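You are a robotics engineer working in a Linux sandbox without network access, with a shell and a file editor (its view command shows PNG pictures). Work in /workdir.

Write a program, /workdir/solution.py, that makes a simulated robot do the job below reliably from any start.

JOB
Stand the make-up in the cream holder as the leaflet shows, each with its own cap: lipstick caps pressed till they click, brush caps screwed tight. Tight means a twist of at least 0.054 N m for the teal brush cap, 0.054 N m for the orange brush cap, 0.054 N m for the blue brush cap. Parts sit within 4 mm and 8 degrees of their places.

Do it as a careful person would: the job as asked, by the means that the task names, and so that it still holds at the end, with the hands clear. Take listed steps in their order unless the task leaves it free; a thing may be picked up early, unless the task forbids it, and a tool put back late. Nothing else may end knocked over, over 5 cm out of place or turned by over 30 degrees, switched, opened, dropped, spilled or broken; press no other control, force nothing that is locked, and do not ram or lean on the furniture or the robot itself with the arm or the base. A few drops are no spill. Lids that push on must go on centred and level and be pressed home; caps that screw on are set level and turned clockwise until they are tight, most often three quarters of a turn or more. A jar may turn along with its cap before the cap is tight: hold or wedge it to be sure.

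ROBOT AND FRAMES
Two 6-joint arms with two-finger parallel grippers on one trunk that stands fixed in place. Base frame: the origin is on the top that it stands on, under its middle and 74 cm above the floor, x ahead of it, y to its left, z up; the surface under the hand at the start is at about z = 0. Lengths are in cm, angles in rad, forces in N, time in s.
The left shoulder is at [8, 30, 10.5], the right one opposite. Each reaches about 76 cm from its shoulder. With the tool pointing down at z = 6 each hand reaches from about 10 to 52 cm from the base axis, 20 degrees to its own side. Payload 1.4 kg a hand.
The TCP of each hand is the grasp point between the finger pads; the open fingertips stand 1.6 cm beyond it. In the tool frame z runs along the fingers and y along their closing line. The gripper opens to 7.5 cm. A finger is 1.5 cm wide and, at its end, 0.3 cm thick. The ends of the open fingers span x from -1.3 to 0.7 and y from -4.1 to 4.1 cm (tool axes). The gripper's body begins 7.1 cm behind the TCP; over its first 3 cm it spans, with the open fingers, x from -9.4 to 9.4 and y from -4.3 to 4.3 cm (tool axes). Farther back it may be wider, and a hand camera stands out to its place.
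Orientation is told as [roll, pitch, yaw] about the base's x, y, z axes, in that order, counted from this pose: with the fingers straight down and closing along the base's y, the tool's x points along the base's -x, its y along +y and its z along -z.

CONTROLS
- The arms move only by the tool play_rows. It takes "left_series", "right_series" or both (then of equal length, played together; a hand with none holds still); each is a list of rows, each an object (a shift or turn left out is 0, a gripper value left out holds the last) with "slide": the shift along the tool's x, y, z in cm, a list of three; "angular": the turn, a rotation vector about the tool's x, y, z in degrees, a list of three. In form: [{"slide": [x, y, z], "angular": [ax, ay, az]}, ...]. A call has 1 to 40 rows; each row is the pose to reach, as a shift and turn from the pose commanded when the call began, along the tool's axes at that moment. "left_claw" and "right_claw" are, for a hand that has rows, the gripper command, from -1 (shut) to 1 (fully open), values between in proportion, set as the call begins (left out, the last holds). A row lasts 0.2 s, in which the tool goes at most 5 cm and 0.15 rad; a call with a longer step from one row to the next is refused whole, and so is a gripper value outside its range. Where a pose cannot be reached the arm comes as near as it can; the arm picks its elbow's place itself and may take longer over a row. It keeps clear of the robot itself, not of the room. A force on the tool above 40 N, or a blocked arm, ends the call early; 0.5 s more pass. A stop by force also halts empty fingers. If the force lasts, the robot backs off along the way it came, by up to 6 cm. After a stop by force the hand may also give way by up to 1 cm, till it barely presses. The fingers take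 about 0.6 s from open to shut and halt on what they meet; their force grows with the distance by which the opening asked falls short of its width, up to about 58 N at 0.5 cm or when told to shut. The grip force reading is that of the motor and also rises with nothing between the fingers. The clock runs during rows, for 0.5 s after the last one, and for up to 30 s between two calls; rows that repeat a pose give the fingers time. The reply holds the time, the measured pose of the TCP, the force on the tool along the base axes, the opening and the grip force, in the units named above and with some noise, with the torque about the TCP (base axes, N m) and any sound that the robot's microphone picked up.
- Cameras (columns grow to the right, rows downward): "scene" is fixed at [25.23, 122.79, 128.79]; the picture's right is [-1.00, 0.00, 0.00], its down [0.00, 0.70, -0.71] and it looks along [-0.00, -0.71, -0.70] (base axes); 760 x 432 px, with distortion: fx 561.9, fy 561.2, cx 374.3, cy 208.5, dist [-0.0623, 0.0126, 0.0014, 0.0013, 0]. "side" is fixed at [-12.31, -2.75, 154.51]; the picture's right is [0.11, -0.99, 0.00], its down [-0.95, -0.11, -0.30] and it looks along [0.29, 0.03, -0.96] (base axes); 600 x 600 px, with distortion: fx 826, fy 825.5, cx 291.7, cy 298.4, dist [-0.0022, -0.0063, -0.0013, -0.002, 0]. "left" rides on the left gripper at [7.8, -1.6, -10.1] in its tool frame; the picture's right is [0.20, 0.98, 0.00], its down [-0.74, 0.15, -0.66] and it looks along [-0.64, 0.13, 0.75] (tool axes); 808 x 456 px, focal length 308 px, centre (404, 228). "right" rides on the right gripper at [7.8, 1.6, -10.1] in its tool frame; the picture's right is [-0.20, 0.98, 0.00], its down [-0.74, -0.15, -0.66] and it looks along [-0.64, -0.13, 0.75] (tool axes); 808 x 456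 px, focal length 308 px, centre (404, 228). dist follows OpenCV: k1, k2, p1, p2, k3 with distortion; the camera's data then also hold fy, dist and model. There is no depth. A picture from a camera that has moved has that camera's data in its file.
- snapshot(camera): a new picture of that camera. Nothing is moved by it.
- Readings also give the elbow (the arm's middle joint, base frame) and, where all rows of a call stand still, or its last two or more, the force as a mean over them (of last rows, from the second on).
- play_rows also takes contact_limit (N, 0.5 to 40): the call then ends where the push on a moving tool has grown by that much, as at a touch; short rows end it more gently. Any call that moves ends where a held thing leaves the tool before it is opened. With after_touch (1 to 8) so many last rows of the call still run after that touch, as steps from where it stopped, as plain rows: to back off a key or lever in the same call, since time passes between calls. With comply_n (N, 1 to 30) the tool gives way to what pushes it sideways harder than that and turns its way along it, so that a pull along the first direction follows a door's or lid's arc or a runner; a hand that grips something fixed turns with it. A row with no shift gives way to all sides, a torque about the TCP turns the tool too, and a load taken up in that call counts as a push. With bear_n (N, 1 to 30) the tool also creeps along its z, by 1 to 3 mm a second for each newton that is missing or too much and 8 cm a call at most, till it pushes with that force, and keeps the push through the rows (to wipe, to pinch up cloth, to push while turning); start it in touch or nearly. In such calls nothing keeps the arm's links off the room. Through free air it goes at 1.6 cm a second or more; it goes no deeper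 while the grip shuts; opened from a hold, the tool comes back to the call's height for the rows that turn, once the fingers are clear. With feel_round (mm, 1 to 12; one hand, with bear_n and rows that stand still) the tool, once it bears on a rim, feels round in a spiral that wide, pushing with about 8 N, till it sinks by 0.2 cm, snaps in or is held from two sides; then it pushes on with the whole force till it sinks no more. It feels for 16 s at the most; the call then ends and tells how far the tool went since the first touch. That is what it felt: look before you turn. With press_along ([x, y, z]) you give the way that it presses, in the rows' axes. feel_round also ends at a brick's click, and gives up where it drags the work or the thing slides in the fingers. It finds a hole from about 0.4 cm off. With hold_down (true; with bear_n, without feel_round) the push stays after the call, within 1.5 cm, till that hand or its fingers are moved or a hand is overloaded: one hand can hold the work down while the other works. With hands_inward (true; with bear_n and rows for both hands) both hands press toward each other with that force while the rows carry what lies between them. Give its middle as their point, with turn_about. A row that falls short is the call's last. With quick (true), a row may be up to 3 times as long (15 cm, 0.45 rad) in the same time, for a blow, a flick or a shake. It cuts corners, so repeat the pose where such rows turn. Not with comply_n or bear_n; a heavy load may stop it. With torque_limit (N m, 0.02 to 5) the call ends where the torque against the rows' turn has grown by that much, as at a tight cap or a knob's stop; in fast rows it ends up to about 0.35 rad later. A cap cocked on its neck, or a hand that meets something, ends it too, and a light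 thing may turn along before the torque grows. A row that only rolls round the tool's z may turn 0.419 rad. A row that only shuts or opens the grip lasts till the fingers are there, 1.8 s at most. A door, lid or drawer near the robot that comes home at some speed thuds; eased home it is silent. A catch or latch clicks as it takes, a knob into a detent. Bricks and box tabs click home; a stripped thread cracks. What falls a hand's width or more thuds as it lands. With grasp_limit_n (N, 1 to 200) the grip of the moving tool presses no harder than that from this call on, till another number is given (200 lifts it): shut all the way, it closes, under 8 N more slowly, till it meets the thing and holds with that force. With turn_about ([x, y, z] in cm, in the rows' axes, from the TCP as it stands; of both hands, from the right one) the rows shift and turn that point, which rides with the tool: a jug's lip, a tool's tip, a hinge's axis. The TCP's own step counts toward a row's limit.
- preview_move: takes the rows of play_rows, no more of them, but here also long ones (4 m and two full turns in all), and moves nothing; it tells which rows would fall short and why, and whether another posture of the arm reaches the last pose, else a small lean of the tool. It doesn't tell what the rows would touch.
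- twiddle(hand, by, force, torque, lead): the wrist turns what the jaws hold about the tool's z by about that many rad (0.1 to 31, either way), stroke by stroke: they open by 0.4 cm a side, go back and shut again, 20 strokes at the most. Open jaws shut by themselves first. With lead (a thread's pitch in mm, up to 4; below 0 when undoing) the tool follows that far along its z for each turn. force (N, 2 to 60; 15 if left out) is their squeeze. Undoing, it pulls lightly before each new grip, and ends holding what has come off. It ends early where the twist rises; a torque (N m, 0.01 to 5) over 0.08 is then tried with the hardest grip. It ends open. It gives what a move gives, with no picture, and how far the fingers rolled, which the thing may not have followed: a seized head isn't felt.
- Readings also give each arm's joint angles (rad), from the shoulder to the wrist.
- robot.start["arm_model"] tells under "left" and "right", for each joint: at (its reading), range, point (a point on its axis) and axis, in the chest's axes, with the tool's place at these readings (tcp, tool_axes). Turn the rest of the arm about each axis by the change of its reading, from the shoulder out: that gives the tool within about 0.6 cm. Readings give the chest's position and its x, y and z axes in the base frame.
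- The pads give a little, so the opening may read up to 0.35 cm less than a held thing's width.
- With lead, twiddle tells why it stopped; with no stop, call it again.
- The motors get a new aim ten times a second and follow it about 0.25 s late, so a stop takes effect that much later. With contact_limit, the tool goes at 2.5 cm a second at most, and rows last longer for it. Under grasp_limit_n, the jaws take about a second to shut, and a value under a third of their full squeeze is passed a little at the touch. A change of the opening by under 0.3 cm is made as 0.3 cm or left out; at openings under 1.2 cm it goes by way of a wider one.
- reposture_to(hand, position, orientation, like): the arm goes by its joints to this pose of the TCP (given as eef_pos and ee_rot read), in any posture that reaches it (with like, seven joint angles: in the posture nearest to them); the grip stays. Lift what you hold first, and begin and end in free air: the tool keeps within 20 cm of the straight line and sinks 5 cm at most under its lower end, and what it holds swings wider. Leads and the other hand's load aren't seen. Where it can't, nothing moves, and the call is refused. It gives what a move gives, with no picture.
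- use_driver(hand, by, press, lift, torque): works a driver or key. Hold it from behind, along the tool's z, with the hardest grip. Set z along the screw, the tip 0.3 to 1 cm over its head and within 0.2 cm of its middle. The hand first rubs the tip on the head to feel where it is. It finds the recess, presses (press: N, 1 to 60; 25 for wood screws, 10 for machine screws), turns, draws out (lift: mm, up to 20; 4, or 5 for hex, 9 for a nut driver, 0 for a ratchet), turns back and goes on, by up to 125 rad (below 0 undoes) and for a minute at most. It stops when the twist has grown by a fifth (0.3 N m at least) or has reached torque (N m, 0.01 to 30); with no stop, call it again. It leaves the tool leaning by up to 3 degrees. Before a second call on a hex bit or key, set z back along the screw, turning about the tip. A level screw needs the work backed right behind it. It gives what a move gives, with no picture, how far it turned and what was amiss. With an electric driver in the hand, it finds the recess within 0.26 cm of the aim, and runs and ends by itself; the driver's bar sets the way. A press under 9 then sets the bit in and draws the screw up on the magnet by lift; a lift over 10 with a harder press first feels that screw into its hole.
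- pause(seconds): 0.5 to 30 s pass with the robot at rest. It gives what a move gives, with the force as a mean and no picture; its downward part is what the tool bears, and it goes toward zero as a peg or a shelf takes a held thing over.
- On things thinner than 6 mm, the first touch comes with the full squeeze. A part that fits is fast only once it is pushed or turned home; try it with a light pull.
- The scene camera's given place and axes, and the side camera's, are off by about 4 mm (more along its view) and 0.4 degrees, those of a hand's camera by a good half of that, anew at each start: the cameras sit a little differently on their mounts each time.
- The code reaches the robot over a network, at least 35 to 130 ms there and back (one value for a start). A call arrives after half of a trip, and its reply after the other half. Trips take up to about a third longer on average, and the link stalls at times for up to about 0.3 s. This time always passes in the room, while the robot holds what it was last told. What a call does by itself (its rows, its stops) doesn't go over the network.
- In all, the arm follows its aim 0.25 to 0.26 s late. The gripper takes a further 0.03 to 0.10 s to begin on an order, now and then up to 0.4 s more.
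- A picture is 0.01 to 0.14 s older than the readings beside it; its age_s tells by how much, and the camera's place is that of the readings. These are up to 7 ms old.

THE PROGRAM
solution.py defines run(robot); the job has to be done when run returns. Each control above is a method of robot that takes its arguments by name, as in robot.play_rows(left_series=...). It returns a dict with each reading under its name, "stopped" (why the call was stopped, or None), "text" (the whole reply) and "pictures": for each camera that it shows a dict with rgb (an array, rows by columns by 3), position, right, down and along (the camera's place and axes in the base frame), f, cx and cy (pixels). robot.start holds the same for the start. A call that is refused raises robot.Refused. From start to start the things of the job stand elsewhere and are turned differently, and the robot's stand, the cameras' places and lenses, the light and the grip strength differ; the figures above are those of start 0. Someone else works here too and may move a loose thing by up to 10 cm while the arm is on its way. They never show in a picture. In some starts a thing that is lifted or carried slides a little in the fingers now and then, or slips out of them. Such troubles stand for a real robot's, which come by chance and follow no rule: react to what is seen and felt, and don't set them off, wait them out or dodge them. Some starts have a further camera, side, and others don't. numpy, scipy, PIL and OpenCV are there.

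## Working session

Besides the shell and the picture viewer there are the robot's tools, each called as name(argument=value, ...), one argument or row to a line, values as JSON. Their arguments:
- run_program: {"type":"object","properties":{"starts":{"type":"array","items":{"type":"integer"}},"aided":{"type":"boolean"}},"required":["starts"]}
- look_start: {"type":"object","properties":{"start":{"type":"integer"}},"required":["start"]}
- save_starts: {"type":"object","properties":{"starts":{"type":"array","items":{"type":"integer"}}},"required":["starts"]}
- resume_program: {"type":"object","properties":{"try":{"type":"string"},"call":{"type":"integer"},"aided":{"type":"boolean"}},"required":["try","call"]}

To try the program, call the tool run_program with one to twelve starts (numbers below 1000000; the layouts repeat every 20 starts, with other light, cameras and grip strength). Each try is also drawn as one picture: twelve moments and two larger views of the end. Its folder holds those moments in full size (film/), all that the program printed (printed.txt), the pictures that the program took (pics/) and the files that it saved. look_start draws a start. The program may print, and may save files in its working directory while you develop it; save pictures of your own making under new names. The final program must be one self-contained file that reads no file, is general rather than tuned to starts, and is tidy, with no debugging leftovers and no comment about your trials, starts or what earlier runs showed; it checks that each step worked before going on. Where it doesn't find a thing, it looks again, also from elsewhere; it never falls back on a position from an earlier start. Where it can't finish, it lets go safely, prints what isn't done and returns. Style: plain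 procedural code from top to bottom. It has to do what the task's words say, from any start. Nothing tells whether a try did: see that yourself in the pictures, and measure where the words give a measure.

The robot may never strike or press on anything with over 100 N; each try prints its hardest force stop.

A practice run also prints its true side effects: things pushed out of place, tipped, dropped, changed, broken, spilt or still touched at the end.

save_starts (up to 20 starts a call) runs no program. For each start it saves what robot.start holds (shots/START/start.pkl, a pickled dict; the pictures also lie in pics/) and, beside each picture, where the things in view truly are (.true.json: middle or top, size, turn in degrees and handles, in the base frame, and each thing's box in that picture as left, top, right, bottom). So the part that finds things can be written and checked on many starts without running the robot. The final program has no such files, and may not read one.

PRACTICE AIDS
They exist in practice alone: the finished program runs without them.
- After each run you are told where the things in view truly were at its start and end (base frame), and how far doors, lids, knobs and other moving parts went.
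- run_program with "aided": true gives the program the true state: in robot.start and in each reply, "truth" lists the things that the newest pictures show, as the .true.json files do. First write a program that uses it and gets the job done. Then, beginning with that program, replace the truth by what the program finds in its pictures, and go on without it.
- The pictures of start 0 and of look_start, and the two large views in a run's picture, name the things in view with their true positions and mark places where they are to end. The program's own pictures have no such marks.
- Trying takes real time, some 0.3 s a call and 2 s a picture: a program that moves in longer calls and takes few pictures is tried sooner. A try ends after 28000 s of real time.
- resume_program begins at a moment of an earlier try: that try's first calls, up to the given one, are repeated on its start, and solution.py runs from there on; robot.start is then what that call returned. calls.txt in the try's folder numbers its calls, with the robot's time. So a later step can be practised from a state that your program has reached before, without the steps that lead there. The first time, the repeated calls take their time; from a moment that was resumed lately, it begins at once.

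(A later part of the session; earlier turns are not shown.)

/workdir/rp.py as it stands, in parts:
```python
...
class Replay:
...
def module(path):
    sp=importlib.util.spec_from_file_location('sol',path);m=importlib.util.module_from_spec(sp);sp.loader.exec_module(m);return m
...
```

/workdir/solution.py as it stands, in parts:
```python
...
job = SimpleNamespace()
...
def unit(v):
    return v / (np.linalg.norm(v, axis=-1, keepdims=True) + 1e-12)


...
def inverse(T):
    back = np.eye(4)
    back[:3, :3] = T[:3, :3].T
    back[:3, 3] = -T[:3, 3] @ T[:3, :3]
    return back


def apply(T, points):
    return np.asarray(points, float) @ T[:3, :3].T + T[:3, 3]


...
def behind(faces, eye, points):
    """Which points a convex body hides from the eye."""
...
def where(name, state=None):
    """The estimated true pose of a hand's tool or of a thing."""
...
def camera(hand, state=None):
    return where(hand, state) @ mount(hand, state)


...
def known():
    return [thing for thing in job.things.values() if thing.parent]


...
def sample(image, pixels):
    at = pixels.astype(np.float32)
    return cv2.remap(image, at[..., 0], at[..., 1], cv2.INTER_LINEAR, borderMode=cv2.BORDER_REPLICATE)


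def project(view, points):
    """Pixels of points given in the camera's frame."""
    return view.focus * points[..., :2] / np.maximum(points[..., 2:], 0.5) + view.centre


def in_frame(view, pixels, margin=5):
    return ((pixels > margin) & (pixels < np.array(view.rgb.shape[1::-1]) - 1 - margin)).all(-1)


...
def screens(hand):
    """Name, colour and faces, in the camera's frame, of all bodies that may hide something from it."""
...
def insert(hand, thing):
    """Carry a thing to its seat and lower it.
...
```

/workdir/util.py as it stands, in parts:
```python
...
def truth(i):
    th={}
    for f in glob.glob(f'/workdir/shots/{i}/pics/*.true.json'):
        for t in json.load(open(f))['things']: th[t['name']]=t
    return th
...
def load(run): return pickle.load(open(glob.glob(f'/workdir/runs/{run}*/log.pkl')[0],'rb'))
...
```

run_program(
  starts=[3,4,5,6,8,9,10,11],
)

```text
start 3: the program ran to its end; ended at 1133 s after 665 calls; force stops 0; side effects: none; picture: runs/017_start3/film.png
truly, at the start (base frame, cm): cream make-up holder middle [37.4, -7.2, 1.5], turned 88.0 degrees; red lipstick middle [34.2, 7.9, 3.6], turned -92.0 degrees; pink lipstick middle [34.5, 18.7, 3.6], turned -92.0 degrees; purple lipstick middle [34.3, 13.3, 3.6], turned -92.0 degrees; teal nail varnish middle [43.3, 13.0, 2.6], turned -102.0 degrees; orange lip gloss middle [43.2, 7.6, 3.7], turned -90.0 degrees; blue nail varnish middle [43.5, 18.4, 2.6], turned -78.0 degrees; red lipstick cap middle [25.4, -27.8, 2.5], turned 91.0 degrees; pink lipstick cap middle [25.5, -33.2, 2.5], turned 91.0 degrees; purple lipstick cap middle [25.3, -22.4, 2.5], turned 91.0 degrees; teal brush cap middle [34.5, -33.0, 5.7], turned 91.0 degrees; orange brush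 cap middle [34.3, -22.2, 4.6], turned 91.0 degrees; blue brush cap middle [34.4, -27.6, 5.7], turned 91.0 degrees; grey cap tray middle [29.9, -27.7, 2.5], turned -89.0 degrees; white laundry basket middle [34.3, 39.2, 3.0], turned 0.0 degrees; purple pyjama t-shirt middle [34.3, 41.1, 3.0], its own corners (two of the hem, then the upper outer ends) [[43.6, 34.9, 0.6], [28.0, 32.4, 0.6], [32.1, 35.3, 1.9], [41.9, 44.2, 0.5]], the middle of its top edge [26.7, 42.9, 0.5], 22% lying open
truly, at the end (base frame, cm): cream make-up holder middle [37.4, -7.1, 1.5], turned 88.0 degrees; red lipstick middle [40.1, -12.6, 4.4], turned -91.0 degrees; pink lipstick middle [40.2, -7.2, 4.4], turned -89.0 degrees; purple lipstick middle [40.4, -1.8, 4.4], turned -104.0 degrees; teal nail varnish middle [34.6, -12.5, 3.4], turned 177.0 degrees; orange lip gloss middle [34.8, -7.1, 4.5], turned 175.0 degrees; blue nail varnish middle [34.9, -1.7, 3.4], turned 177.0 degrees; red lipstick cap middle [40.1, -12.6, 6.1], turned 111.0 degrees; pink lipstick cap middle [40.2, -7.2, 6.1], turned 132.0 degrees; purple lipstick cap middle [40.4, -1.8, 6.1], turned 111.0 degrees; teal brush cap middle [34.6, -12.5, 5.3], turned -53.0 degrees; orange brush cap middle [34.8, -7.1, 6.4], turned -68.0 degrees; blue brush cap middle [34.9, -1.7, 5.3], turned -51.0 degrees; grey cap tray middle [29.9, -27.7, 2.5], turned -89.0 degrees; purple pyjama t-shirt middle [34.3, 41.1, 3.0], its own corners (two of the hem, then the upper outer ends) [[43.6, 34.9, 0.6], [28.0, 32.4, 0.6], [32.1, 35.3, 1.9], [41.9, 44.2, 0.5]], the middle of its top edge [26.7, 42.9, 0.5], 22% lying open; white laundry basket middle [34.3, 39.2, 3.0], turned 0.0 degrees
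All done.

start 4: the program ran to its end; ended at 1058 s after 630 calls; force stops 0; side effects: none; picture: runs/017_start4/film.png
truly, at the start (base frame, cm): cream make-up holder middle [32.1, -2.5, 1.5], turned -73.0 degrees; red lipstick middle [29.1, 13.5, 3.6], turned -89.0 degrees; pink lipstick middle [28.8, 24.3, 3.6], turned -89.0 degrees; purple lipstick middle [28.9, 18.9, 3.6], turned -89.0 degrees; teal nail varnish middle [37.9, 19.1, 2.6], turned -99.0 degrees; orange lip gloss middle [38.1, 13.7, 3.7], turned -87.0 degrees; blue nail varnish middle [37.8, 24.5, 2.6], turned -75.0 degrees; red lipstick cap middle [27.9, -24.1, 2.5], turned 91.0 degrees; pink lipstick cap middle [28.0, -29.5, 2.5], turned 91.0 degrees; purple lipstick cap middle [27.9, -18.7, 2.5], turned 91.0 degrees; teal brush cap middle [37.0, -29.4, 5.7], turned 91.0 degrees; orange brush cap middle [36.9, -18.6, 4.6], turned 91.0 degrees; blue brush cap middle [36.9, -24.0, 5.7], turned 91.0 degrees; grey cap tray middle [32.4, -24.0, 2.5], turned -89.0 degrees; blue make-up tray middle [33.4, 19.0, 0.7], turned -89.0 degrees; white laundry basket middle [29.3, 44.2, 3.0], turned 0.0 degrees
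truly, at the end (base frame, cm): cream make-up holder middle [32.1, -2.5, 1.5], turned -73.0 degrees; red lipstick middle [27.9, 1.9, 4.4], turned -105.0 degrees; pink lipstick middle [29.4, -3.3, 4.4], turned -145.0 degrees; purple lipstick middle [31.0, -8.4, 4.4], turned -120.0 degrees; teal nail varnish middle [33.1, 3.4, 3.4], turned -165.0 degrees; orange lip gloss middle [34.6, -1.8, 4.5], turned -166.0 degrees; blue nail varnish middle [36.1, -6.9, 3.4], turned -166.0 degrees; red lipstick cap middle [27.9, 1.9, 6.1], turned 131.0 degrees; pink lipstick cap middle [29.4, -3.3, 6.1], turned 137.0 degrees; purple lipstick cap middle [31.0, -8.4, 6.1], turned 104.0 degrees; teal brush cap middle [33.1, 3.4, 5.3], turned -41.0 degrees; orange brush cap middle [34.6, -1.8, 6.4], turned -68.0 degrees; blue brush cap middle [36.1, -6.9, 5.3], turned -65.0 degrees; grey cap tray middle [32.4, -24.0, 2.5], turned -89.0 degrees; blue make-up tray middle [33.4, 19.0, 0.7], turned -89.0 degrees; white laundry basket middle [29.3, 44.2, 3.0], turned 0.0 degrees
All done.

start 5: the program ran to its end; ended at 1074 s after 620 calls; force stops 0; side effects: none; picture: runs/017_start5/film.png
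truly, at the start (base frame, cm): cream make-up holder middle [26.7, -3.4, 1.5], turned 16.0 degrees; red lipstick middle [25.0, 10.7, 3.6], turned -88.0 degrees; pink lipstick middle [24.6, 21.5, 3.6], turned -88.0 degrees; purple lipstick middle [24.8, 16.1, 3.6], turned -88.0 degrees; teal nail varnish middle [33.8, 16.4, 2.6], turned -98.0 degrees; orange lip gloss middle [34.0, 11.0, 3.7], turned -86.0 degrees; blue nail varnish middle [33.6, 21.8, 2.6], turned -74.0 degrees; red lipstick cap middle [26.4, -23.5, 2.5], turned 84.0 degrees; pink lipstick cap middle [25.9, -28.9, 2.5], turned 84.0 degrees; purple lipstick cap middle [27.0, -18.2, 2.5], turned 84.0 degrees; teal brush cap middle [34.8, -29.9, 5.7], turned 84.0 degrees; orange brush cap middle [36.0, -19.1, 4.6], turned 84.0 degrees; blue brush cap middle [35.4, -24.5, 5.7], turned 84.0 degrees; grey cap tray middle [30.9, -24.0, 2.5], turned -96.0 degrees; blue make-up tray middle [29.3, 16.2, 0.7], turned -88.0 degrees; white laundry basket middle [29.3, 44.2, 3.0], turned 0.0 degrees
truly, at the end (base frame, cm): cream make-up holder middle [26.7, -3.4, 1.5], turned 16.0 degrees; red lipstick middle [22.3, -7.5, 4.4], turned -109.0 degrees; pink lipstick middle [27.5, -6.0, 4.4], turned -122.0 degrees; purple lipstick middle [32.6, -4.6, 4.4], turned -102.0 degrees; teal nail varnish middle [20.8, -2.4, 3.4], turned -166.0 degrees; orange lip gloss middle [26.0, -0.9, 4.5], turned -167.0 degrees; blue nail varnish middle [31.2, 0.6, 3.4], turned -166.0 degrees; red lipstick cap middle [22.3, -7.5, 6.1], turned 119.0 degrees; pink lipstick cap middle [27.5, -6.0, 6.1], turned 113.0 degrees; purple lipstick cap middle [32.6, -4.6, 6.1], turned 98.0 degrees; teal brush cap middle [20.8, -2.4,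 5.3], turned -38.0 degrees; orange brush cap middle [26.0, -0.9, 6.4], turned -64.0 degrees; blue brush cap middle [31.2, 0.6, 5.3], turned -58.0 degrees; grey cap tray middle [30.9, -24.0, 2.5], turned -96.0 degrees; white laundry basket middle [29.3, 44.2, 3.0], turned 0.0 degrees; purple pyjama t-shirt middle [29.3, 46.1, 3.0], its own corners (two of the hem, then the upper outer ends) [[38.6, 39.9, 0.6], [23.0, 37.4, 0.6], [27.1, 40.3, 1.9], [36.9, 49.2, 0.5]], the middle of its top edge [21.7, 47.9, 0.5], 22% lying open
The teal bottle has been moved.
fit_in teal bottle - the goal has moved
All done.

start 6: the program ran to its end; ended at 1090 s after 619 calls; force stops 0; side effects: none; picture: runs/017_start6/film.png
truly, at the start (base frame, cm): cream make-up holder middle [35.3, -1.8, 1.5], turned 117.0 degrees; red lipstick middle [27.3, 14.3, 3.6], turned -90.0 degrees; pink lipstick middle [27.3, 25.1, 3.6], turned -90.0 degrees; purple lipstick middle [27.3, 19.7, 3.6], turned -90.0 degrees; teal nail varnish middle [36.3, 19.7, 2.6], turned -100.0 degrees; orange lip gloss middle [36.3, 14.3, 3.7], turned -88.0 degrees; blue nail varnish middle [36.3, 25.1, 2.6], turned -76.0 degrees; red lipstick cap middle [27.3, -25.3, 2.5], turned 90.0 degrees; pink lipstick cap middle [27.3, -30.7, 2.5], turned 90.0 degrees; purple lipstick cap middle [27.3, -19.9, 2.5], turned 90.0 degrees; teal brush cap middle [36.3, -30.7, 5.7], turned 90.0 degrees; orange brush cap middle [36.3, -19.9, 4.6], turned 90.0 degrees; blue brush cap middle [36.3, -25.3, 5.7], turned 90.0 degrees; grey cap tray middle [31.8, -25.3, 2.5], turned -90.0 degrees; blue make-up tray middle [31.8, 19.7, 0.7], turned -90.0 degrees; white laundry basket middle [29.3,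 44.2, 3.0], turned 0.0 degrees
truly, at the end (base frame, cm): cream make-up holder middle [35.3, -1.7, 1.5], turned 117.0 degrees; red lipstick middle [40.3, -5.3, 4.4], turned -100.0 degrees; pink lipstick middle [37.9, -0.4, 4.4], turned -90.0 degrees; purple lipstick middle [35.4, 4.3, 4.4], turned -105.0 degrees; teal nail varnish middle [35.4, -7.8, 3.4], turned -154.0 degrees; orange lip gloss middle [33.0, -2.9, 4.5], turned -155.0 degrees; blue nail varnish middle [30.6, 1.9, 3.4], turned -155.0 degrees; red lipstick cap middle [40.3, -5.3, 6.1], turned 113.0 degrees; pink lipstick cap middle [37.9, -0.4, 6.1], turned 135.0 degrees; purple lipstick cap middle [35.4, 4.3, 6.1], turned 114.0 degrees; teal brush cap middle [35.4, -7.8, 5.3], turned -53.0 degrees; orange brush cap middle [33.0, -2.9, 6.4], turned -65.0 degrees; blue brush cap middle [30.6, 1.9, 5.3], turned -48.0 degrees; grey cap tray middle [31.8, -25.3, 2.5], turned -90.0 degrees; blue make-up tray middle [31.8, 19.7, 0.7], turned -90.0 degrees; white laundry basket middle [29.3, 44.2, 3.0], turned 0.0 degrees
All done.

start 8: the program ran to its end; ended at 58 s after 41 calls; force stops 0; side effects: none; picture: runs/017_start8/film.png
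truly, at the start (base frame, cm): cream make-up holder middle [26.2, -12.2, 1.5], turned 99.0 degrees; red lipstick middle [28.5, 3.9, 3.6], turned -87.0 degrees; pink lipstick middle [27.8, 14.6, 3.6], turned -87.0 degrees; purple lipstick middle [28.1, 9.3, 3.6], turned -87.0 degrees; teal nail varnish middle [37.1, 9.8, 2.6], turned -97.0 degrees; orange lip gloss middle [37.4, 4.4, 3.7], turned -85.0 degrees; blue nail varnish middle [36.8, 15.2, 2.6], turned -73.0 degrees; red lipstick cap middle [24.8, -34.2, 2.5], turned 87.0 degrees; purple lipstick cap middle [25.1, -28.8, 2.5], turned 87.0 degrees; teal brush cap middle [33.5, -40.0, 5.7], turned 87.0 degrees; orange brush cap middle [34.1, -29.3, 4.6], turned 87.0 degrees; blue brush cap middle [33.8, -34.7, 5.7], turned 87.0 degrees; grey cap tray middle [29.3, -34.4, 2.5], turned -93.0 degrees; purple pyjama t-shirt middle [29.3, 36.1, 3.0], its own corners (two of the hem, then the upper outer ends) [[38.6, 29.9, 0.6], [23.0, 27.4, 0.6], [27.1, 30.3, 1.9], [36.9, 39.2, 0.5]], the middle of its top edge [21.7, 37.9, 0.5], 22% lying open; white laundry basket middle [29.3, 34.2, 3.0], turned 0.0 degrees; blue make-up tray middle [32.6, 9.5, 0.7], turned -87.0 degrees
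truly, at the end (base frame, cm): cream make-up holder middle [26.2, -12.2, 1.5], turned 99.0 degrees; red lipstick middle [28.5, 3.9, 3.6], turned -87.0 degrees; pink lipstick middle [27.8, 14.6, 3.6], turned -87.0 degrees; purple lipstick middle [28.1, 9.3, 3.6], turned -87.0 degrees; teal nail varnish middle [37.1, 9.8, 2.6], turned -97.0 degrees; orange lip gloss middle [37.4, 4.4, 3.7], turned -85.0 degrees; blue nail varnish middle [36.8, 15.2, 2.6], turned -73.0 degrees; red lipstick cap middle [24.8, -34.2, 2.5], turned 87.0 degrees; pink lipstick cap middle [24.5, -39.6, 2.5], turned 87.0 degrees; purple lipstick cap middle [25.1, -28.8, 2.5], turned 87.0 degrees; teal brush cap middle [33.5, -40.0, 5.7], turned 87.0 degrees; orange brush cap middle [34.1, -29.3, 4.6], turned 87.0 degrees; blue brush cap middle [33.8, -34.7, 5.7], turned 87.0 degrees; purple pyjama t-shirt middle [29.3, 36.1, 3.0], its own corners (two of the hem, then the upper outer ends) [[38.6, 29.9, 0.6], [23.0, 27.4, 0.6], [27.1, 30.3, 1.9], [36.9, 39.2, 0.5]], the middle of its top edge [21.7, 37.9, 0.5], 22% lying open; white laundry basket middle [29.3, 34.2, 3.0], turned 0.0 degrees; grey cap tray middle [29.3, -34.4, 2.5], turned -93.0 degrees
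survey right - the holder was not found
survey right - the holder was not found
Not done: teal bottle, teal brush cap, blue bottle, blue brush cap, orange bottle, orange brush cap, red lipstick, red lipstick cap, pink lipstick, pink lipstick cap, purple lipstick, purple lipstick cap

start 9: the program ran to its end; ended at 1112 s after 629 calls; force stops 0; side effects: none; picture: runs/017_start9/film.png
truly, at the start (base frame, cm): cream make-up holder middle [27.8, -2.7, 1.5], turned 54.0 degrees; red lipstick middle [27.3, 14.3, 3.6], turned -90.0 degrees; pink lipstick middle [27.3, 25.1, 3.6], turned -90.0 degrees; purple lipstick middle [27.3, 19.7, 3.6], turned -90.0 degrees; teal nail varnish middle [36.3, 19.7, 2.6], turned -100.0 degrees; orange lip gloss middle [36.3, 14.3, 3.7], turned -88.0 degrees; blue nail varnish middle [36.3, 25.1, 2.6], turned -76.0 degrees; red lipstick cap middle [27.3, -25.3, 2.5], turned 90.0 degrees; pink lipstick cap middle [27.3, -30.7, 2.5], turned 90.0 degrees; purple lipstick cap middle [27.3, -19.9, 2.5], turned 90.0 degrees; teal brush cap middle [36.3, -30.7, 5.7], turned 90.0 degrees; orange brush cap middle [36.3, -19.9, 4.6], turned 90.0 degrees; blue brush cap middle [36.3, -25.3, 5.7], turned 90.0 degrees; grey cap tray middle [31.8, -25.3, 2.5], turned -90.0 degrees; blue make-up tray middle [31.8, 19.7, 0.7], turned -90.0 degrees; white laundry basket middle [29.3, 44.2, 3.0], turned 0.0 degrees
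truly, at the end (base frame, cm): cream make-up holder middle [27.8, -2.6, 1.5], turned 54.0 degrees; red lipstick middle [26.9, -8.7, 4.4], turned -111.0 degrees; pink lipstick middle [30.1, -4.3, 4.4], turned -133.0 degrees; purple lipstick middle [33.3, 0.1, 4.4], turned -110.0 degrees; teal nail varnish middle [22.5, -5.5, 3.4], turned -126.0 degrees; orange lip gloss middle [25.7, -1.1, 4.5], turned -128.0 degrees; blue nail varnish middle [28.8, 3.3, 3.4], turned -128.0 degrees; red lipstick cap middle [26.9, -8.7, 6.1], turned 123.0 degrees; pink lipstick cap middle [30.1, -4.3, 6.1], turned 139.0 degrees; purple lipstick cap middle [33.3, 0.1, 6.1], turned 112.0 degrees; teal brush cap middle [22.5, -5.5, 5.3], turned -32.0 degrees; orange brush cap middle [25.7, -1.1, 6.4], turned -54.0 degrees; blue brush cap middle [28.8, 3.3, 5.3], turned -45.0 degrees; grey cap tray middle [31.8, -25.3, 2.5], turned -90.0 degrees; blue make-up tray middle [31.8, 19.7, 0.7], turned -90.0 degrees; white laundry basket middle [29.3, 44.2, 3.0], turned 0.0 degrees
All done.

start 10: the program ran to its end; ended at 1080 s after 627 calls; force stops 0; side effects: none; picture: runs/017_start10/film.png
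truly, at the start (base frame, cm): cream make-up holder middle [34.3, -2.9, 1.5], turned 160.0 degrees; red lipstick middle [27.9, 13.6, 3.6], turned -96.0 degrees; pink lipstick middle [28.9, 24.4, 3.6], turned -96.0 degrees; purple lipstick middle [28.4, 19.0, 3.6], turned -96.0 degrees; teal nail varnish middle [37.4, 18.2, 2.6], turned -106.0 degrees; orange lip gloss middle [36.9, 12.8, 3.7], turned -94.0 degrees; blue nail varnish middle [37.9, 23.5, 2.6], turned -82.0 degrees; red lipstick cap middle [27.9, -24.2, 2.5], turned 97.0 degrees; pink lipstick cap middle [28.6, -29.5, 2.5], turned 97.0 degrees; purple lipstick cap middle [27.3, -18.8, 2.5], turned 97.0 degrees; teal brush cap middle [37.5, -28.5, 5.7], turned 97.0 degrees; orange brush cap middle [36.2, -17.7, 4.6], turned 97.0 degrees; blue brush cap middle [36.9, -23.1, 5.7], turned 97.0 degrees; grey cap tray middle [32.4, -23.6, 2.5], turned -83.0 degrees; blue make-up tray middle [32.9, 18.6, 0.7], turned -96.0 degrees; white laundry basket middle [29.3, 44.2, 3.0], turned 0.0 degrees
truly, at the end (base frame, cm): cream make-up holder middle [34.3, -2.9, 1.5], turned 159.0 degrees; red lipstick middle [40.3, -2.2, 4.4], turned -103.0 degrees; pink lipstick middle [35.4, -0.2, 4.4], turned -111.0 degrees; purple lipstick middle [30.2, 1.7, 4.4], turned -121.0 degrees; teal nail varnish middle [38.5, -7.2, 3.4], turned -112.0 degrees; orange lip gloss middle [33.4, -5.3, 4.5], turned -114.0 degrees; blue nail varnish middle [28.4, -3.4, 3.4], turned -112.0 degrees; red lipstick cap middle [40.3, -2.2, 6.1], turned 122.0 degrees; pink lipstick cap middle [35.4, -0.2, 6.1], turned 143.0 degrees; purple lipstick cap middle [30.2, 1.7, 6.1], turned 120.0 degrees; teal brush cap middle [38.5, -7.2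, 5.3], turned -53.0 degrees; orange brush cap middle [33.4, -5.3, 6.4], turned -66.0 degrees; blue brush cap middle [28.4, -3.4, 5.3], turned -49.0 degrees; grey cap tray middle [32.4, -23.6, 2.5], turned -83.0 degrees; white laundry basket middle [29.3, 44.2, 3.0], turned 0.0 degrees; purple pyjama t-shirt middle [29.3, 46.1, 3.0], its own corners (two of the hem, then the upper outer ends) [[38.6, 39.9, 0.6], [23.0, 37.4, 0.6], [27.1, 40.3, 1.9], [36.9, 49.2, 0.5]], the middle of its top edge [21.7, 47.9, 0.5], 22% lying open
All done.

start 11: the program ran to its end; ended at 1207 s after 724 calls; force stops 0; side effects: none; picture: runs/017_start11/film.png
truly, at the start (base frame, cm): cream make-up holder middle [32.4, -7.7, 1.5], turned -162.0 degrees; red lipstick middle [34.3, 8.7, 3.6], turned -88.0 degrees; pink lipstick middle [33.9, 19.5, 3.6], turned -88.0 degrees; purple lipstick middle [34.1, 14.1, 3.6], turned -88.0 degrees; teal nail varnish middle [43.1, 14.4, 2.6], turned -98.0 degrees; orange lip gloss middle [43.2, 9.0, 3.7], turned -86.0 degrees; blue nail varnish middle [42.9, 19.8, 2.6], turned -74.0 degrees; red lipstick cap middle [25.3, -29.7, 2.5], turned 91.0 degrees; pink lipstick cap middle [25.3, -35.1, 2.5], turned 91.0 degrees; purple lipstick cap middle [25.2, -24.3, 2.5], turned 91.0 degrees; teal brush cap middle [34.3, -35.0, 5.7], turned 91.0 degrees; orange brush cap middle [34.2, -24.2, 4.6], turned 91.0 degrees; blue brush cap middle [34.3, -29.6, 5.7], turned 91.0 degrees; grey cap tray middle [29.8, -29.6, 2.5], turned -89.0 degrees; white laundry basket middle [34.3, 39.2, 3.0], turned 0.0 degrees; purple pyjama t-shirt middle [34.3, 41.1, 3.0], its own corners (two of the hem, then the upper outer ends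) [[43.6, 34.9, 0.6], [28.0, 32.4, 0.6], [32.1, 35.3, 1.9], [41.9, 44.2, 0.5]], the middle of its top edge [26.7, 42.9, 0.5], 22% lying open
truly, at the end (base frame, cm): cream make-up holder middle [32.4, -7.6, 1.5], turned -162.0 degrees; red lipstick middle [31.6, -4.9, 4.4], turned -120.0 degrees; pink lipstick middle [36.7, -3.3, 4.4], turned -117.0 degrees; purple lipstick middle [26.5, -6.6, 4.4], turned -120.0 degrees; teal nail varnish middle [38.3, -8.5, 3.4], turned -163.0 degrees; orange lip gloss middle [33.2, -10.1, 4.5], turned -165.0 degrees; blue nail varnish middle [28.1, -11.8, 3.4], turned -162.0 degrees; red lipstick cap middle [36.7, -3.3, 6.1], turned 131.0 degrees; pink lipstick cap middle [31.6, -4.9, 6.1], turned 135.0 degrees; purple lipstick cap middle [26.5, -6.6, 6.1], turned 124.0 degrees; teal brush cap middle [38.3, -8.5, 5.3], turned -45.0 degrees; orange brush cap middle [33.2, -10.1, 6.4], turned -67.0 degrees; blue brush cap middle [28.1, -11.8, 5.3], turned -50.0 degrees; grey cap tray middle [29.8, -29.6, 2.5], turned -89.0 degrees; purple pyjama t-shirt middle [34.3, 41.1, 3.0], its own corners (two of the hem, then the upper outer ends) [[43.6, 34.9, 0.6], [28.0, 32.4, 0.6], [32.1, 35.3, 1.9], [41.9, 44.2, 0.5]], the middle of its top edge [26.7, 42.9, 0.5], 22% lying open; white laundry basket middle [34.3, 39.2, 3.0], turned 0.0 degrees
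fit_in red lipstick - it was not found
fit_in red lipstick - it was not found
fit_in red lipstick - it was not found
All done.
```

```bash
cd /workdir; head -30 runs/017_start8/notes.txt | cut -c1-160; python rp.py 017_start8 2 4 6 8 10 12 full; cp v/a.png v/b.png; grep -n "look l" runs/017_start11/notes.txt | head -14 | cut -c1-200
```

```text
[2]    look r [0. 0. 0.] [0. 0. 0.] 
[4]    look r [0. 0. 0.] [0. 0. 0.] 
[6]    look r [0. 0. 0.] [0. 0. 0.] 
[8]    look r [0. 0. 0.] [0. 0. 0.] 
[10]    look r [0. 0. 0.] [0. 0. 0.] 
[12]    look r [0. 0. 0.] [0. 0. 0.] 
[14]    look r [0. 0. 0.] [0. 0. 0.] 
[16]    look r [0. 0. 0.] [0. 0. 0.] 
[18]    look r [0. 0. 0.] [0. 0. 0.] 
[20]    look r [-0.33 -0.25 -0.06] [-1.1  1.6  0. ] hohol:1.00
[20] TROUBLE survey the holder was not found
[22]    look r [0. 0. 0.] [0. 0. 0.] 
[24]    look r [0. 0. 0.] [0. 0. 0.] 
[26]    look r [0. 0. 0.] [0. 0. 0.] 
[28]    look r [0. 0. 0.] [0. 0. 0.] 
[30]    look r [0. 0. 0.] [0. 0. 0.] 
[32]    look r [0. 0. 0.] [0. 0. 0.] 
[34]    look r [0. 0. 0.] [0. 0. 0.] 
[36]    look r [0. 0. 0.] [0. 0. 0.] 
[38]    look r [0. 0. 0.] [0. 0. 0.] 
[40]    look r [-0.04 -0.    0.04] [-0.   0.1  0.1] hohol:1.00
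[40] TROUBLE survey the holder was not found
7:[15]    look l [ 0.12 -0.06 -0.79] [-0.1  3.2  0.1] relid:0.79 pilid:0.84 pulid:0.78
8:[17]    look l [-0.48  0.35  0.7 ] [ 0.4 -0.1  0.2] hohol:1.00 tebru:0.91 blbru:0.96 orbru:0.98 pulid:0.83
9:[19]    look l [-0.04  0.12 -0.23] [0.4 0.2 0.4] hohol:1.00 orbru:1.00
10:[21]    look l [-0.44 -0.03  0.26] [-0.2 -0.2  0.5] hohol:1.00 tebot:0.98 blbot:0.94 orbot:0.92 orbru:1.00 pilip:0.87
11:[23]    look l [-0.12  0.   -0.01] [-0.1 -0.   0. ] hohol:0.99 tebot:0.90 blbot:0.84 orbot:0.93 orbru:1.00 pilip:0.77 pulip:0.78
12:[25]    look l [ 0.01 -0.07  0.01] [ 0.  -0.1 -0. ] hohol:0.96 tebot:1.00 blbot:0.84 orbot:0.87 relid:0.88 pilip:0.82 pilid:1.00 pulip:0.73 pulid:0.95
13:[27]    look l [ 0.05 -0.   -0.02] [ 0.  -0.   0.1] hohol:0.99 tebot:0.91 blbot:0.94 pilip:0.82 pulip:0.80
14:[29]    look l [ 0.    0.14 -0.1 ] [ 0.1  0.2 -0.1] hohol:1.00 tebot:0.86 blbot:0.75 orbot:0.81
15:[31]    look l [ 0.01 -0.06  0.02] [ 0.  -0.1 -0. ] hohol:1.00 tebot:0.92 blbot:0.80 orbot:0.77 relid:0.82 pilip:0.83 pilid:0.98 pulip:0.80 pulid:0.92
16:[33]    look l [-0.01  0.03  0.05] [-0.1 -0.1  0. ] hohol:1.00 tebot:0.76 blbot:0.92 orbot:0.92 pilip:0.88 pulip:0.81
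17:[35]    look l [ 0.03 -0.04 -0.  ] [-0.1 -0.1 -0. ] hohol:0.98 tebot:0.81 blbot:0.90 orbot:0.92 orbru:1.00 pilip:0.71 pulip:0.58
18:[37]    look l [-0.02  0.02 -0.  ] [-0.1 -0.1  0. ] hohol:0.93 blbot:0.87 orbot:0.83 pilip:0.84 pulip:0.74
19:[39]    look l [-0.06  0.   -0.07] [ 0.2  0.1 -0. ] hohol:0.99 tebot:0.90 tebru:0.91 blbot:0.94 blbru:0.96 orbot:0.80 orbru:1.00 relid:0.62 pilip:0.82 pulip:0.76 pulid:0.86
21:[41]    look l [ 0.   -0.01 -0.03] [-0.1  0.1 -0.2] tebot:0.90 blbot:0.79 orbot:0.88
```

View /workdir/v/b.png

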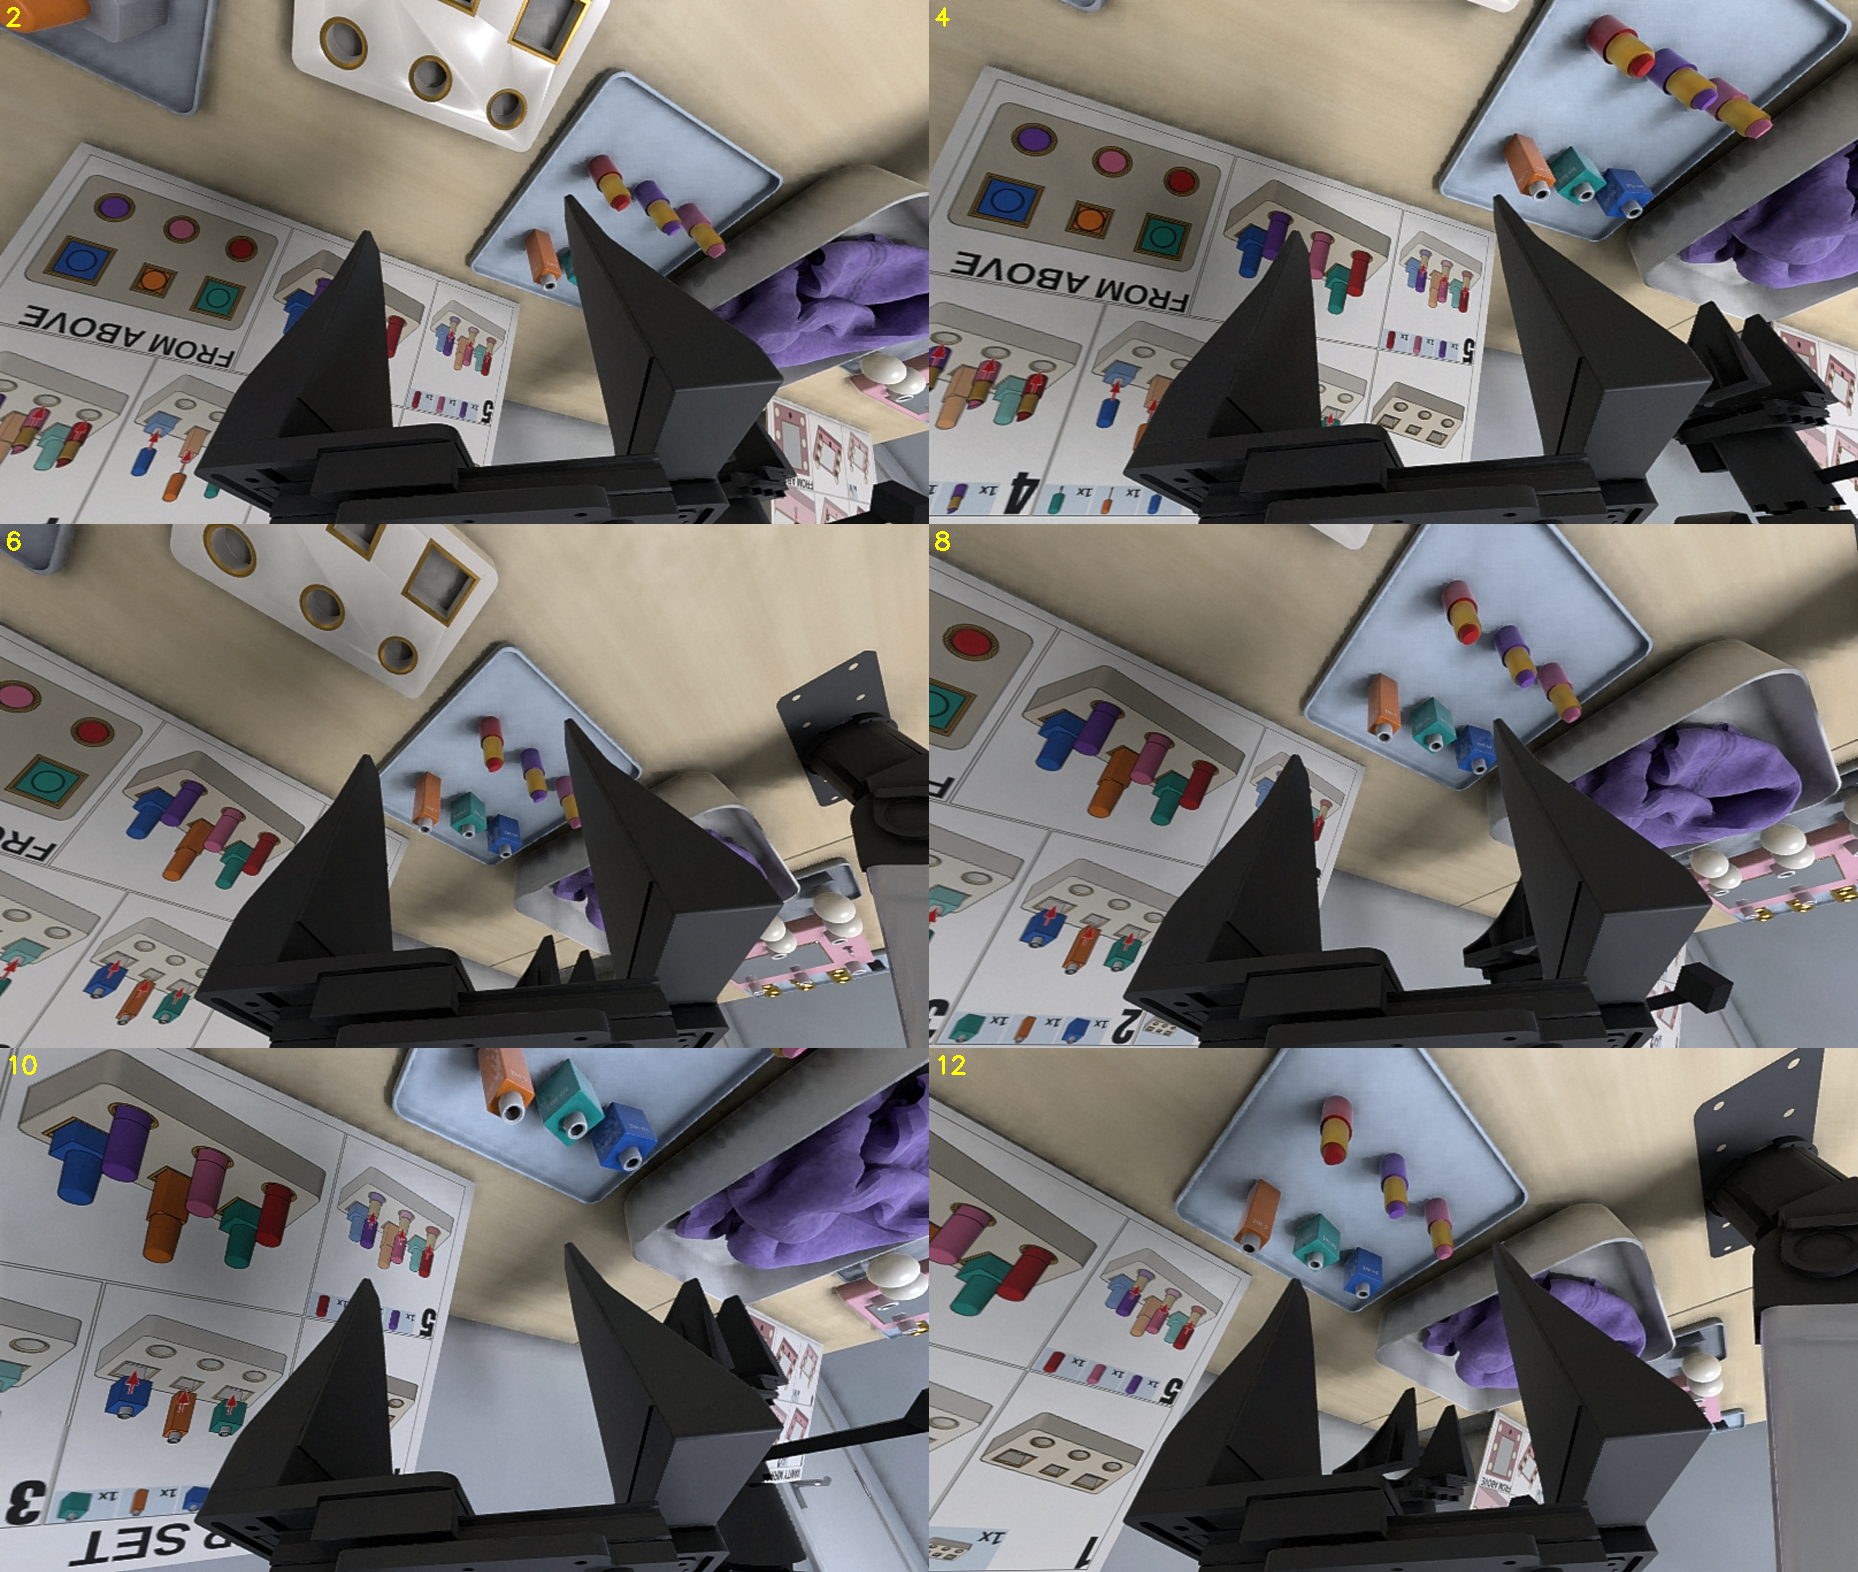

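```bash
cd /workdir && cat > t23.py <<'E'
import sys,glob,pickle,numpy as np,cv2
from rp import *
from multiprocessing import Pool
def one(d):
    run=d[5:];m=module(d+'/solution.py');R=Replay(pickle.load(open(d+'/log.pkl','rb')),60);out=[]
    def hook(v):
        B=m.screens(v.hand)
        for t in m.known():
            if t.kind=='holder' or not t.match or t.parent!='base': continue
            T=m.inverse(m.camera(v.hand))@m.where(t.name);eye=m.inverse(T)[:3,3]
            for k,p in enumerate(t.parts):
                if p.colour!=t.colour: continue
                side=m.unit(np.cross(eye,m.UP));front=m.unit(eye*[1,1,0])
                pts=np.array([z*m.UP+p.half*(np.sin(a)*side+np.cos(a)*front) for z in np.linspace(p.low+.2*(p.high-p.low),p.high-.2*(p.high-p.low),5) for a in(-.5,0,.5)])
                if k: pts=np.array([(p.low+z)*m.UP+.3*a*side for z in (.3,.5,.7) for a in(-1,0,1)])
                P=m.apply(T,pts);ok=m.in_frame(v,m.project(v,P))
                for n,c,f in B:
                    if n!=t.name: ok&=~m.behind(f,np.zeros(3),P)
                if ok.mean()<.7: continue
                rgb=np.median(m.sample(v.smooth,m.project(v,P[ok])[None])[0],0)
                r,g,b=np.log(rgb+6);tint=.866*(r-g)+1j*((r+g)/2-b)
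                out.append((run,R.i,t.name,k,tint,m.where(t.name)[:2,3]))
    m.job.hook=hook
    try:m.run(R)
    except Done:pass
    return out
if __name__=='__main__':
    D=[d for d in sorted(glob.glob('runs/01[67]*'))]
    with Pool(2) as p: O=sum(p.map(one,D),[])
    pickle.dump(O,open('tints.pkl','wb'))
E
OMP_NUM_THREADS=1 python t23.py >/dev/null; python - <<'E'
import pickle,numpy as np
O=pickle.load(open('/workdir/tints.pkl','rb'))
runs=sorted({o[0] for o in O})
for name,k in sorted({(o[2],o[3]) for o in O}):
    s=''
    for r in runs:
        t=np.array([o[4] for o in O if o[0]==r and o[2]==name and o[3]==k])
        if len(t): h=np.degrees(np.angle(t));h=np.where(h>150,h-360,h); s+=f' {h.min():.0f}..{h.max():.0f}/{np.median(abs(t)):.1f}'
    print(name,k,s)
print(runs)
import sys;sys.path.insert(0,'/workdir')
from util import *
print([truth(i)['cream make-up holder']['centre'][:2] for i in range(20)])
E
```

```text
blue bottle 0  -118..-112/0.7 -117..-114/0.7 -116..-114/0.7 -117..-113/0.6 -117..-113/0.7 -117..-113/0.8 -116..-115/0.7 -116..-112/0.7 -116..-113/0.7 -117..-111/0.7 -117..-113/0.6
blue brush cap 0  -121..-119/1.0 -120..-117/0.9 -120..-115/0.9 -123..-116/0.9 -121..-119/1.0 -123..-116/0.9 -120..-116/0.9 -121..-117/0.9 -121..-117/1.0 -120..-118/0.9 -120..-118/1.0
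orange bottle 0  47..60/0.7 54..60/0.6 55..60/0.7 51..60/0.6 50..60/0.6 49..61/0.6 54..61/0.7 50..59/0.6 51..62/0.5 49..60/0.7 51..59/0.6
orange brush cap 0  63..67/1.2 61..66/1.1 56..65/1.1 58..67/1.2 61..67/1.1 54..67/1.2 57..66/1.1 61..65/1.1 61..67/1.1 59..66/1.1 58..67/1.2
pink lipstick 0  -41..-13/0.2 -12..-1/0.2 -7..-3/0.3 -13..-13/0.2 -8..-7/0.3 3..22/0.5 -11..-4/0.3 -13..-7/0.3 -52..-12/0.3 -11..-9/0.2 -5..-5/0.2
pink lipstick 2  1..2/0.5 4..4/0.5 2..2/0.5 3..3/0.5 0..1/0.5 25..28/1.2 1..1/0.5 -0..2/0.5 -4..17/0.4 0..1/0.5 2..3/0.5
pink lipstick cap 0  -1..7/0.5 0..2/0.3 -3..1/0.4 -8..-1/0.3 3..3/0.3 -9..-1/0.4 0..2/0.4 -2..2/0.3 -4..3/0.4 -2..1/0.3 -3..5/0.4
purple lipstick 0  -97..-83/0.3 -86..-73/0.3 -83..-73/0.3 -87..-76/0.3 -78..-75/0.3 -88..-70/0.4 -84..-70/0.3 -86..-73/0.3 -90..-78/0.4 -97..-73/0.3 -84..-78/0.3
purple lipstick 2  -59..-58/0.7 -59..-58/0.6 -60..-58/0.6 -60..-58/0.6 -60..-59/0.6 -65..-61/0.7 -61..-58/0.6 -60..-59/0.6 -65..-59/0.6 -60..-59/0.6 -60..-59/0.6
purple lipstick cap 0  -72..-59/0.6 -74..-56/0.5 -69..-59/0.5 -74..-58/0.6 -71..-59/0.5 -80..-60/0.6 -72..-59/0.5 -72..-58/0.5 -68..-57/0.6 -83..-57/0.6 -73..-58/0.6
red lipstick 0  19..23/0.5 23..24/0.5 18..24/0.5 18..24/0.3 14..20/0.4 18..24/0.5 17..21/0.4 -20..20/0.3 18..20/0.3 14..22/0.3
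red lipstick 2  24..27/1.0 25..27/1.1 26..27/1.1 26..28/1.2 27..28/1.2 26..27/1.1 25..27/1.2 24..27/1.2 26..28/1.2 25..27/1.2
red lipstick cap 0  20..26/1.0 13..25/0.7 20..26/0.8 22..26/0.5 25..26/0.4 13..24/0.9 20..26/0.8 15..23/0.4 20..27/1.0 18..26/0.7 22..25/1.0
teal bottle 0  -148..-144/0.5 -149..-148/0.6 -149..-147/0.6 -150..-138/0.5 -149..-146/0.6 -149..-143/0.7 -149..-147/0.6 -149..-147/0.5 -149..-139/0.4 -150..-145/0.6 -150..-147/0.5
teal brush cap 0  -153..-150/1.0 -152..-149/0.8 -152..-151/0.8 -152..-151/0.9 -152..-146/0.9 -150..-148/0.9 -152..-151/0.8 -152..-148/0.9 -152..-150/1.0 -152..-150/0.9 -152..-150/1.0
['016_start1', '016_start2', '016_start3', '016_start7', '017_start10', '017_start11', '017_start3', '017_start4', '017_start5', '017_start6', '017_start9']
[[38.4, 1.2], [38.4, 0.4], [41.2, -7.1], [37.4, -7.2], [32.1, -2.5], [26.7, -3.4], [35.3, -1.8], [30.3, -8.1], [26.2, -12.2], [27.8, -2.7], [34.3, -2.9], [32.4, -7.7], [37.4, -9.3], [31.0, -5.1], [35.7, -2.7], [33.8, -2.1], [38.0, 2.7], [26.3, -5.5], [36.1, -8.6], [37.1, 7.5]]
```

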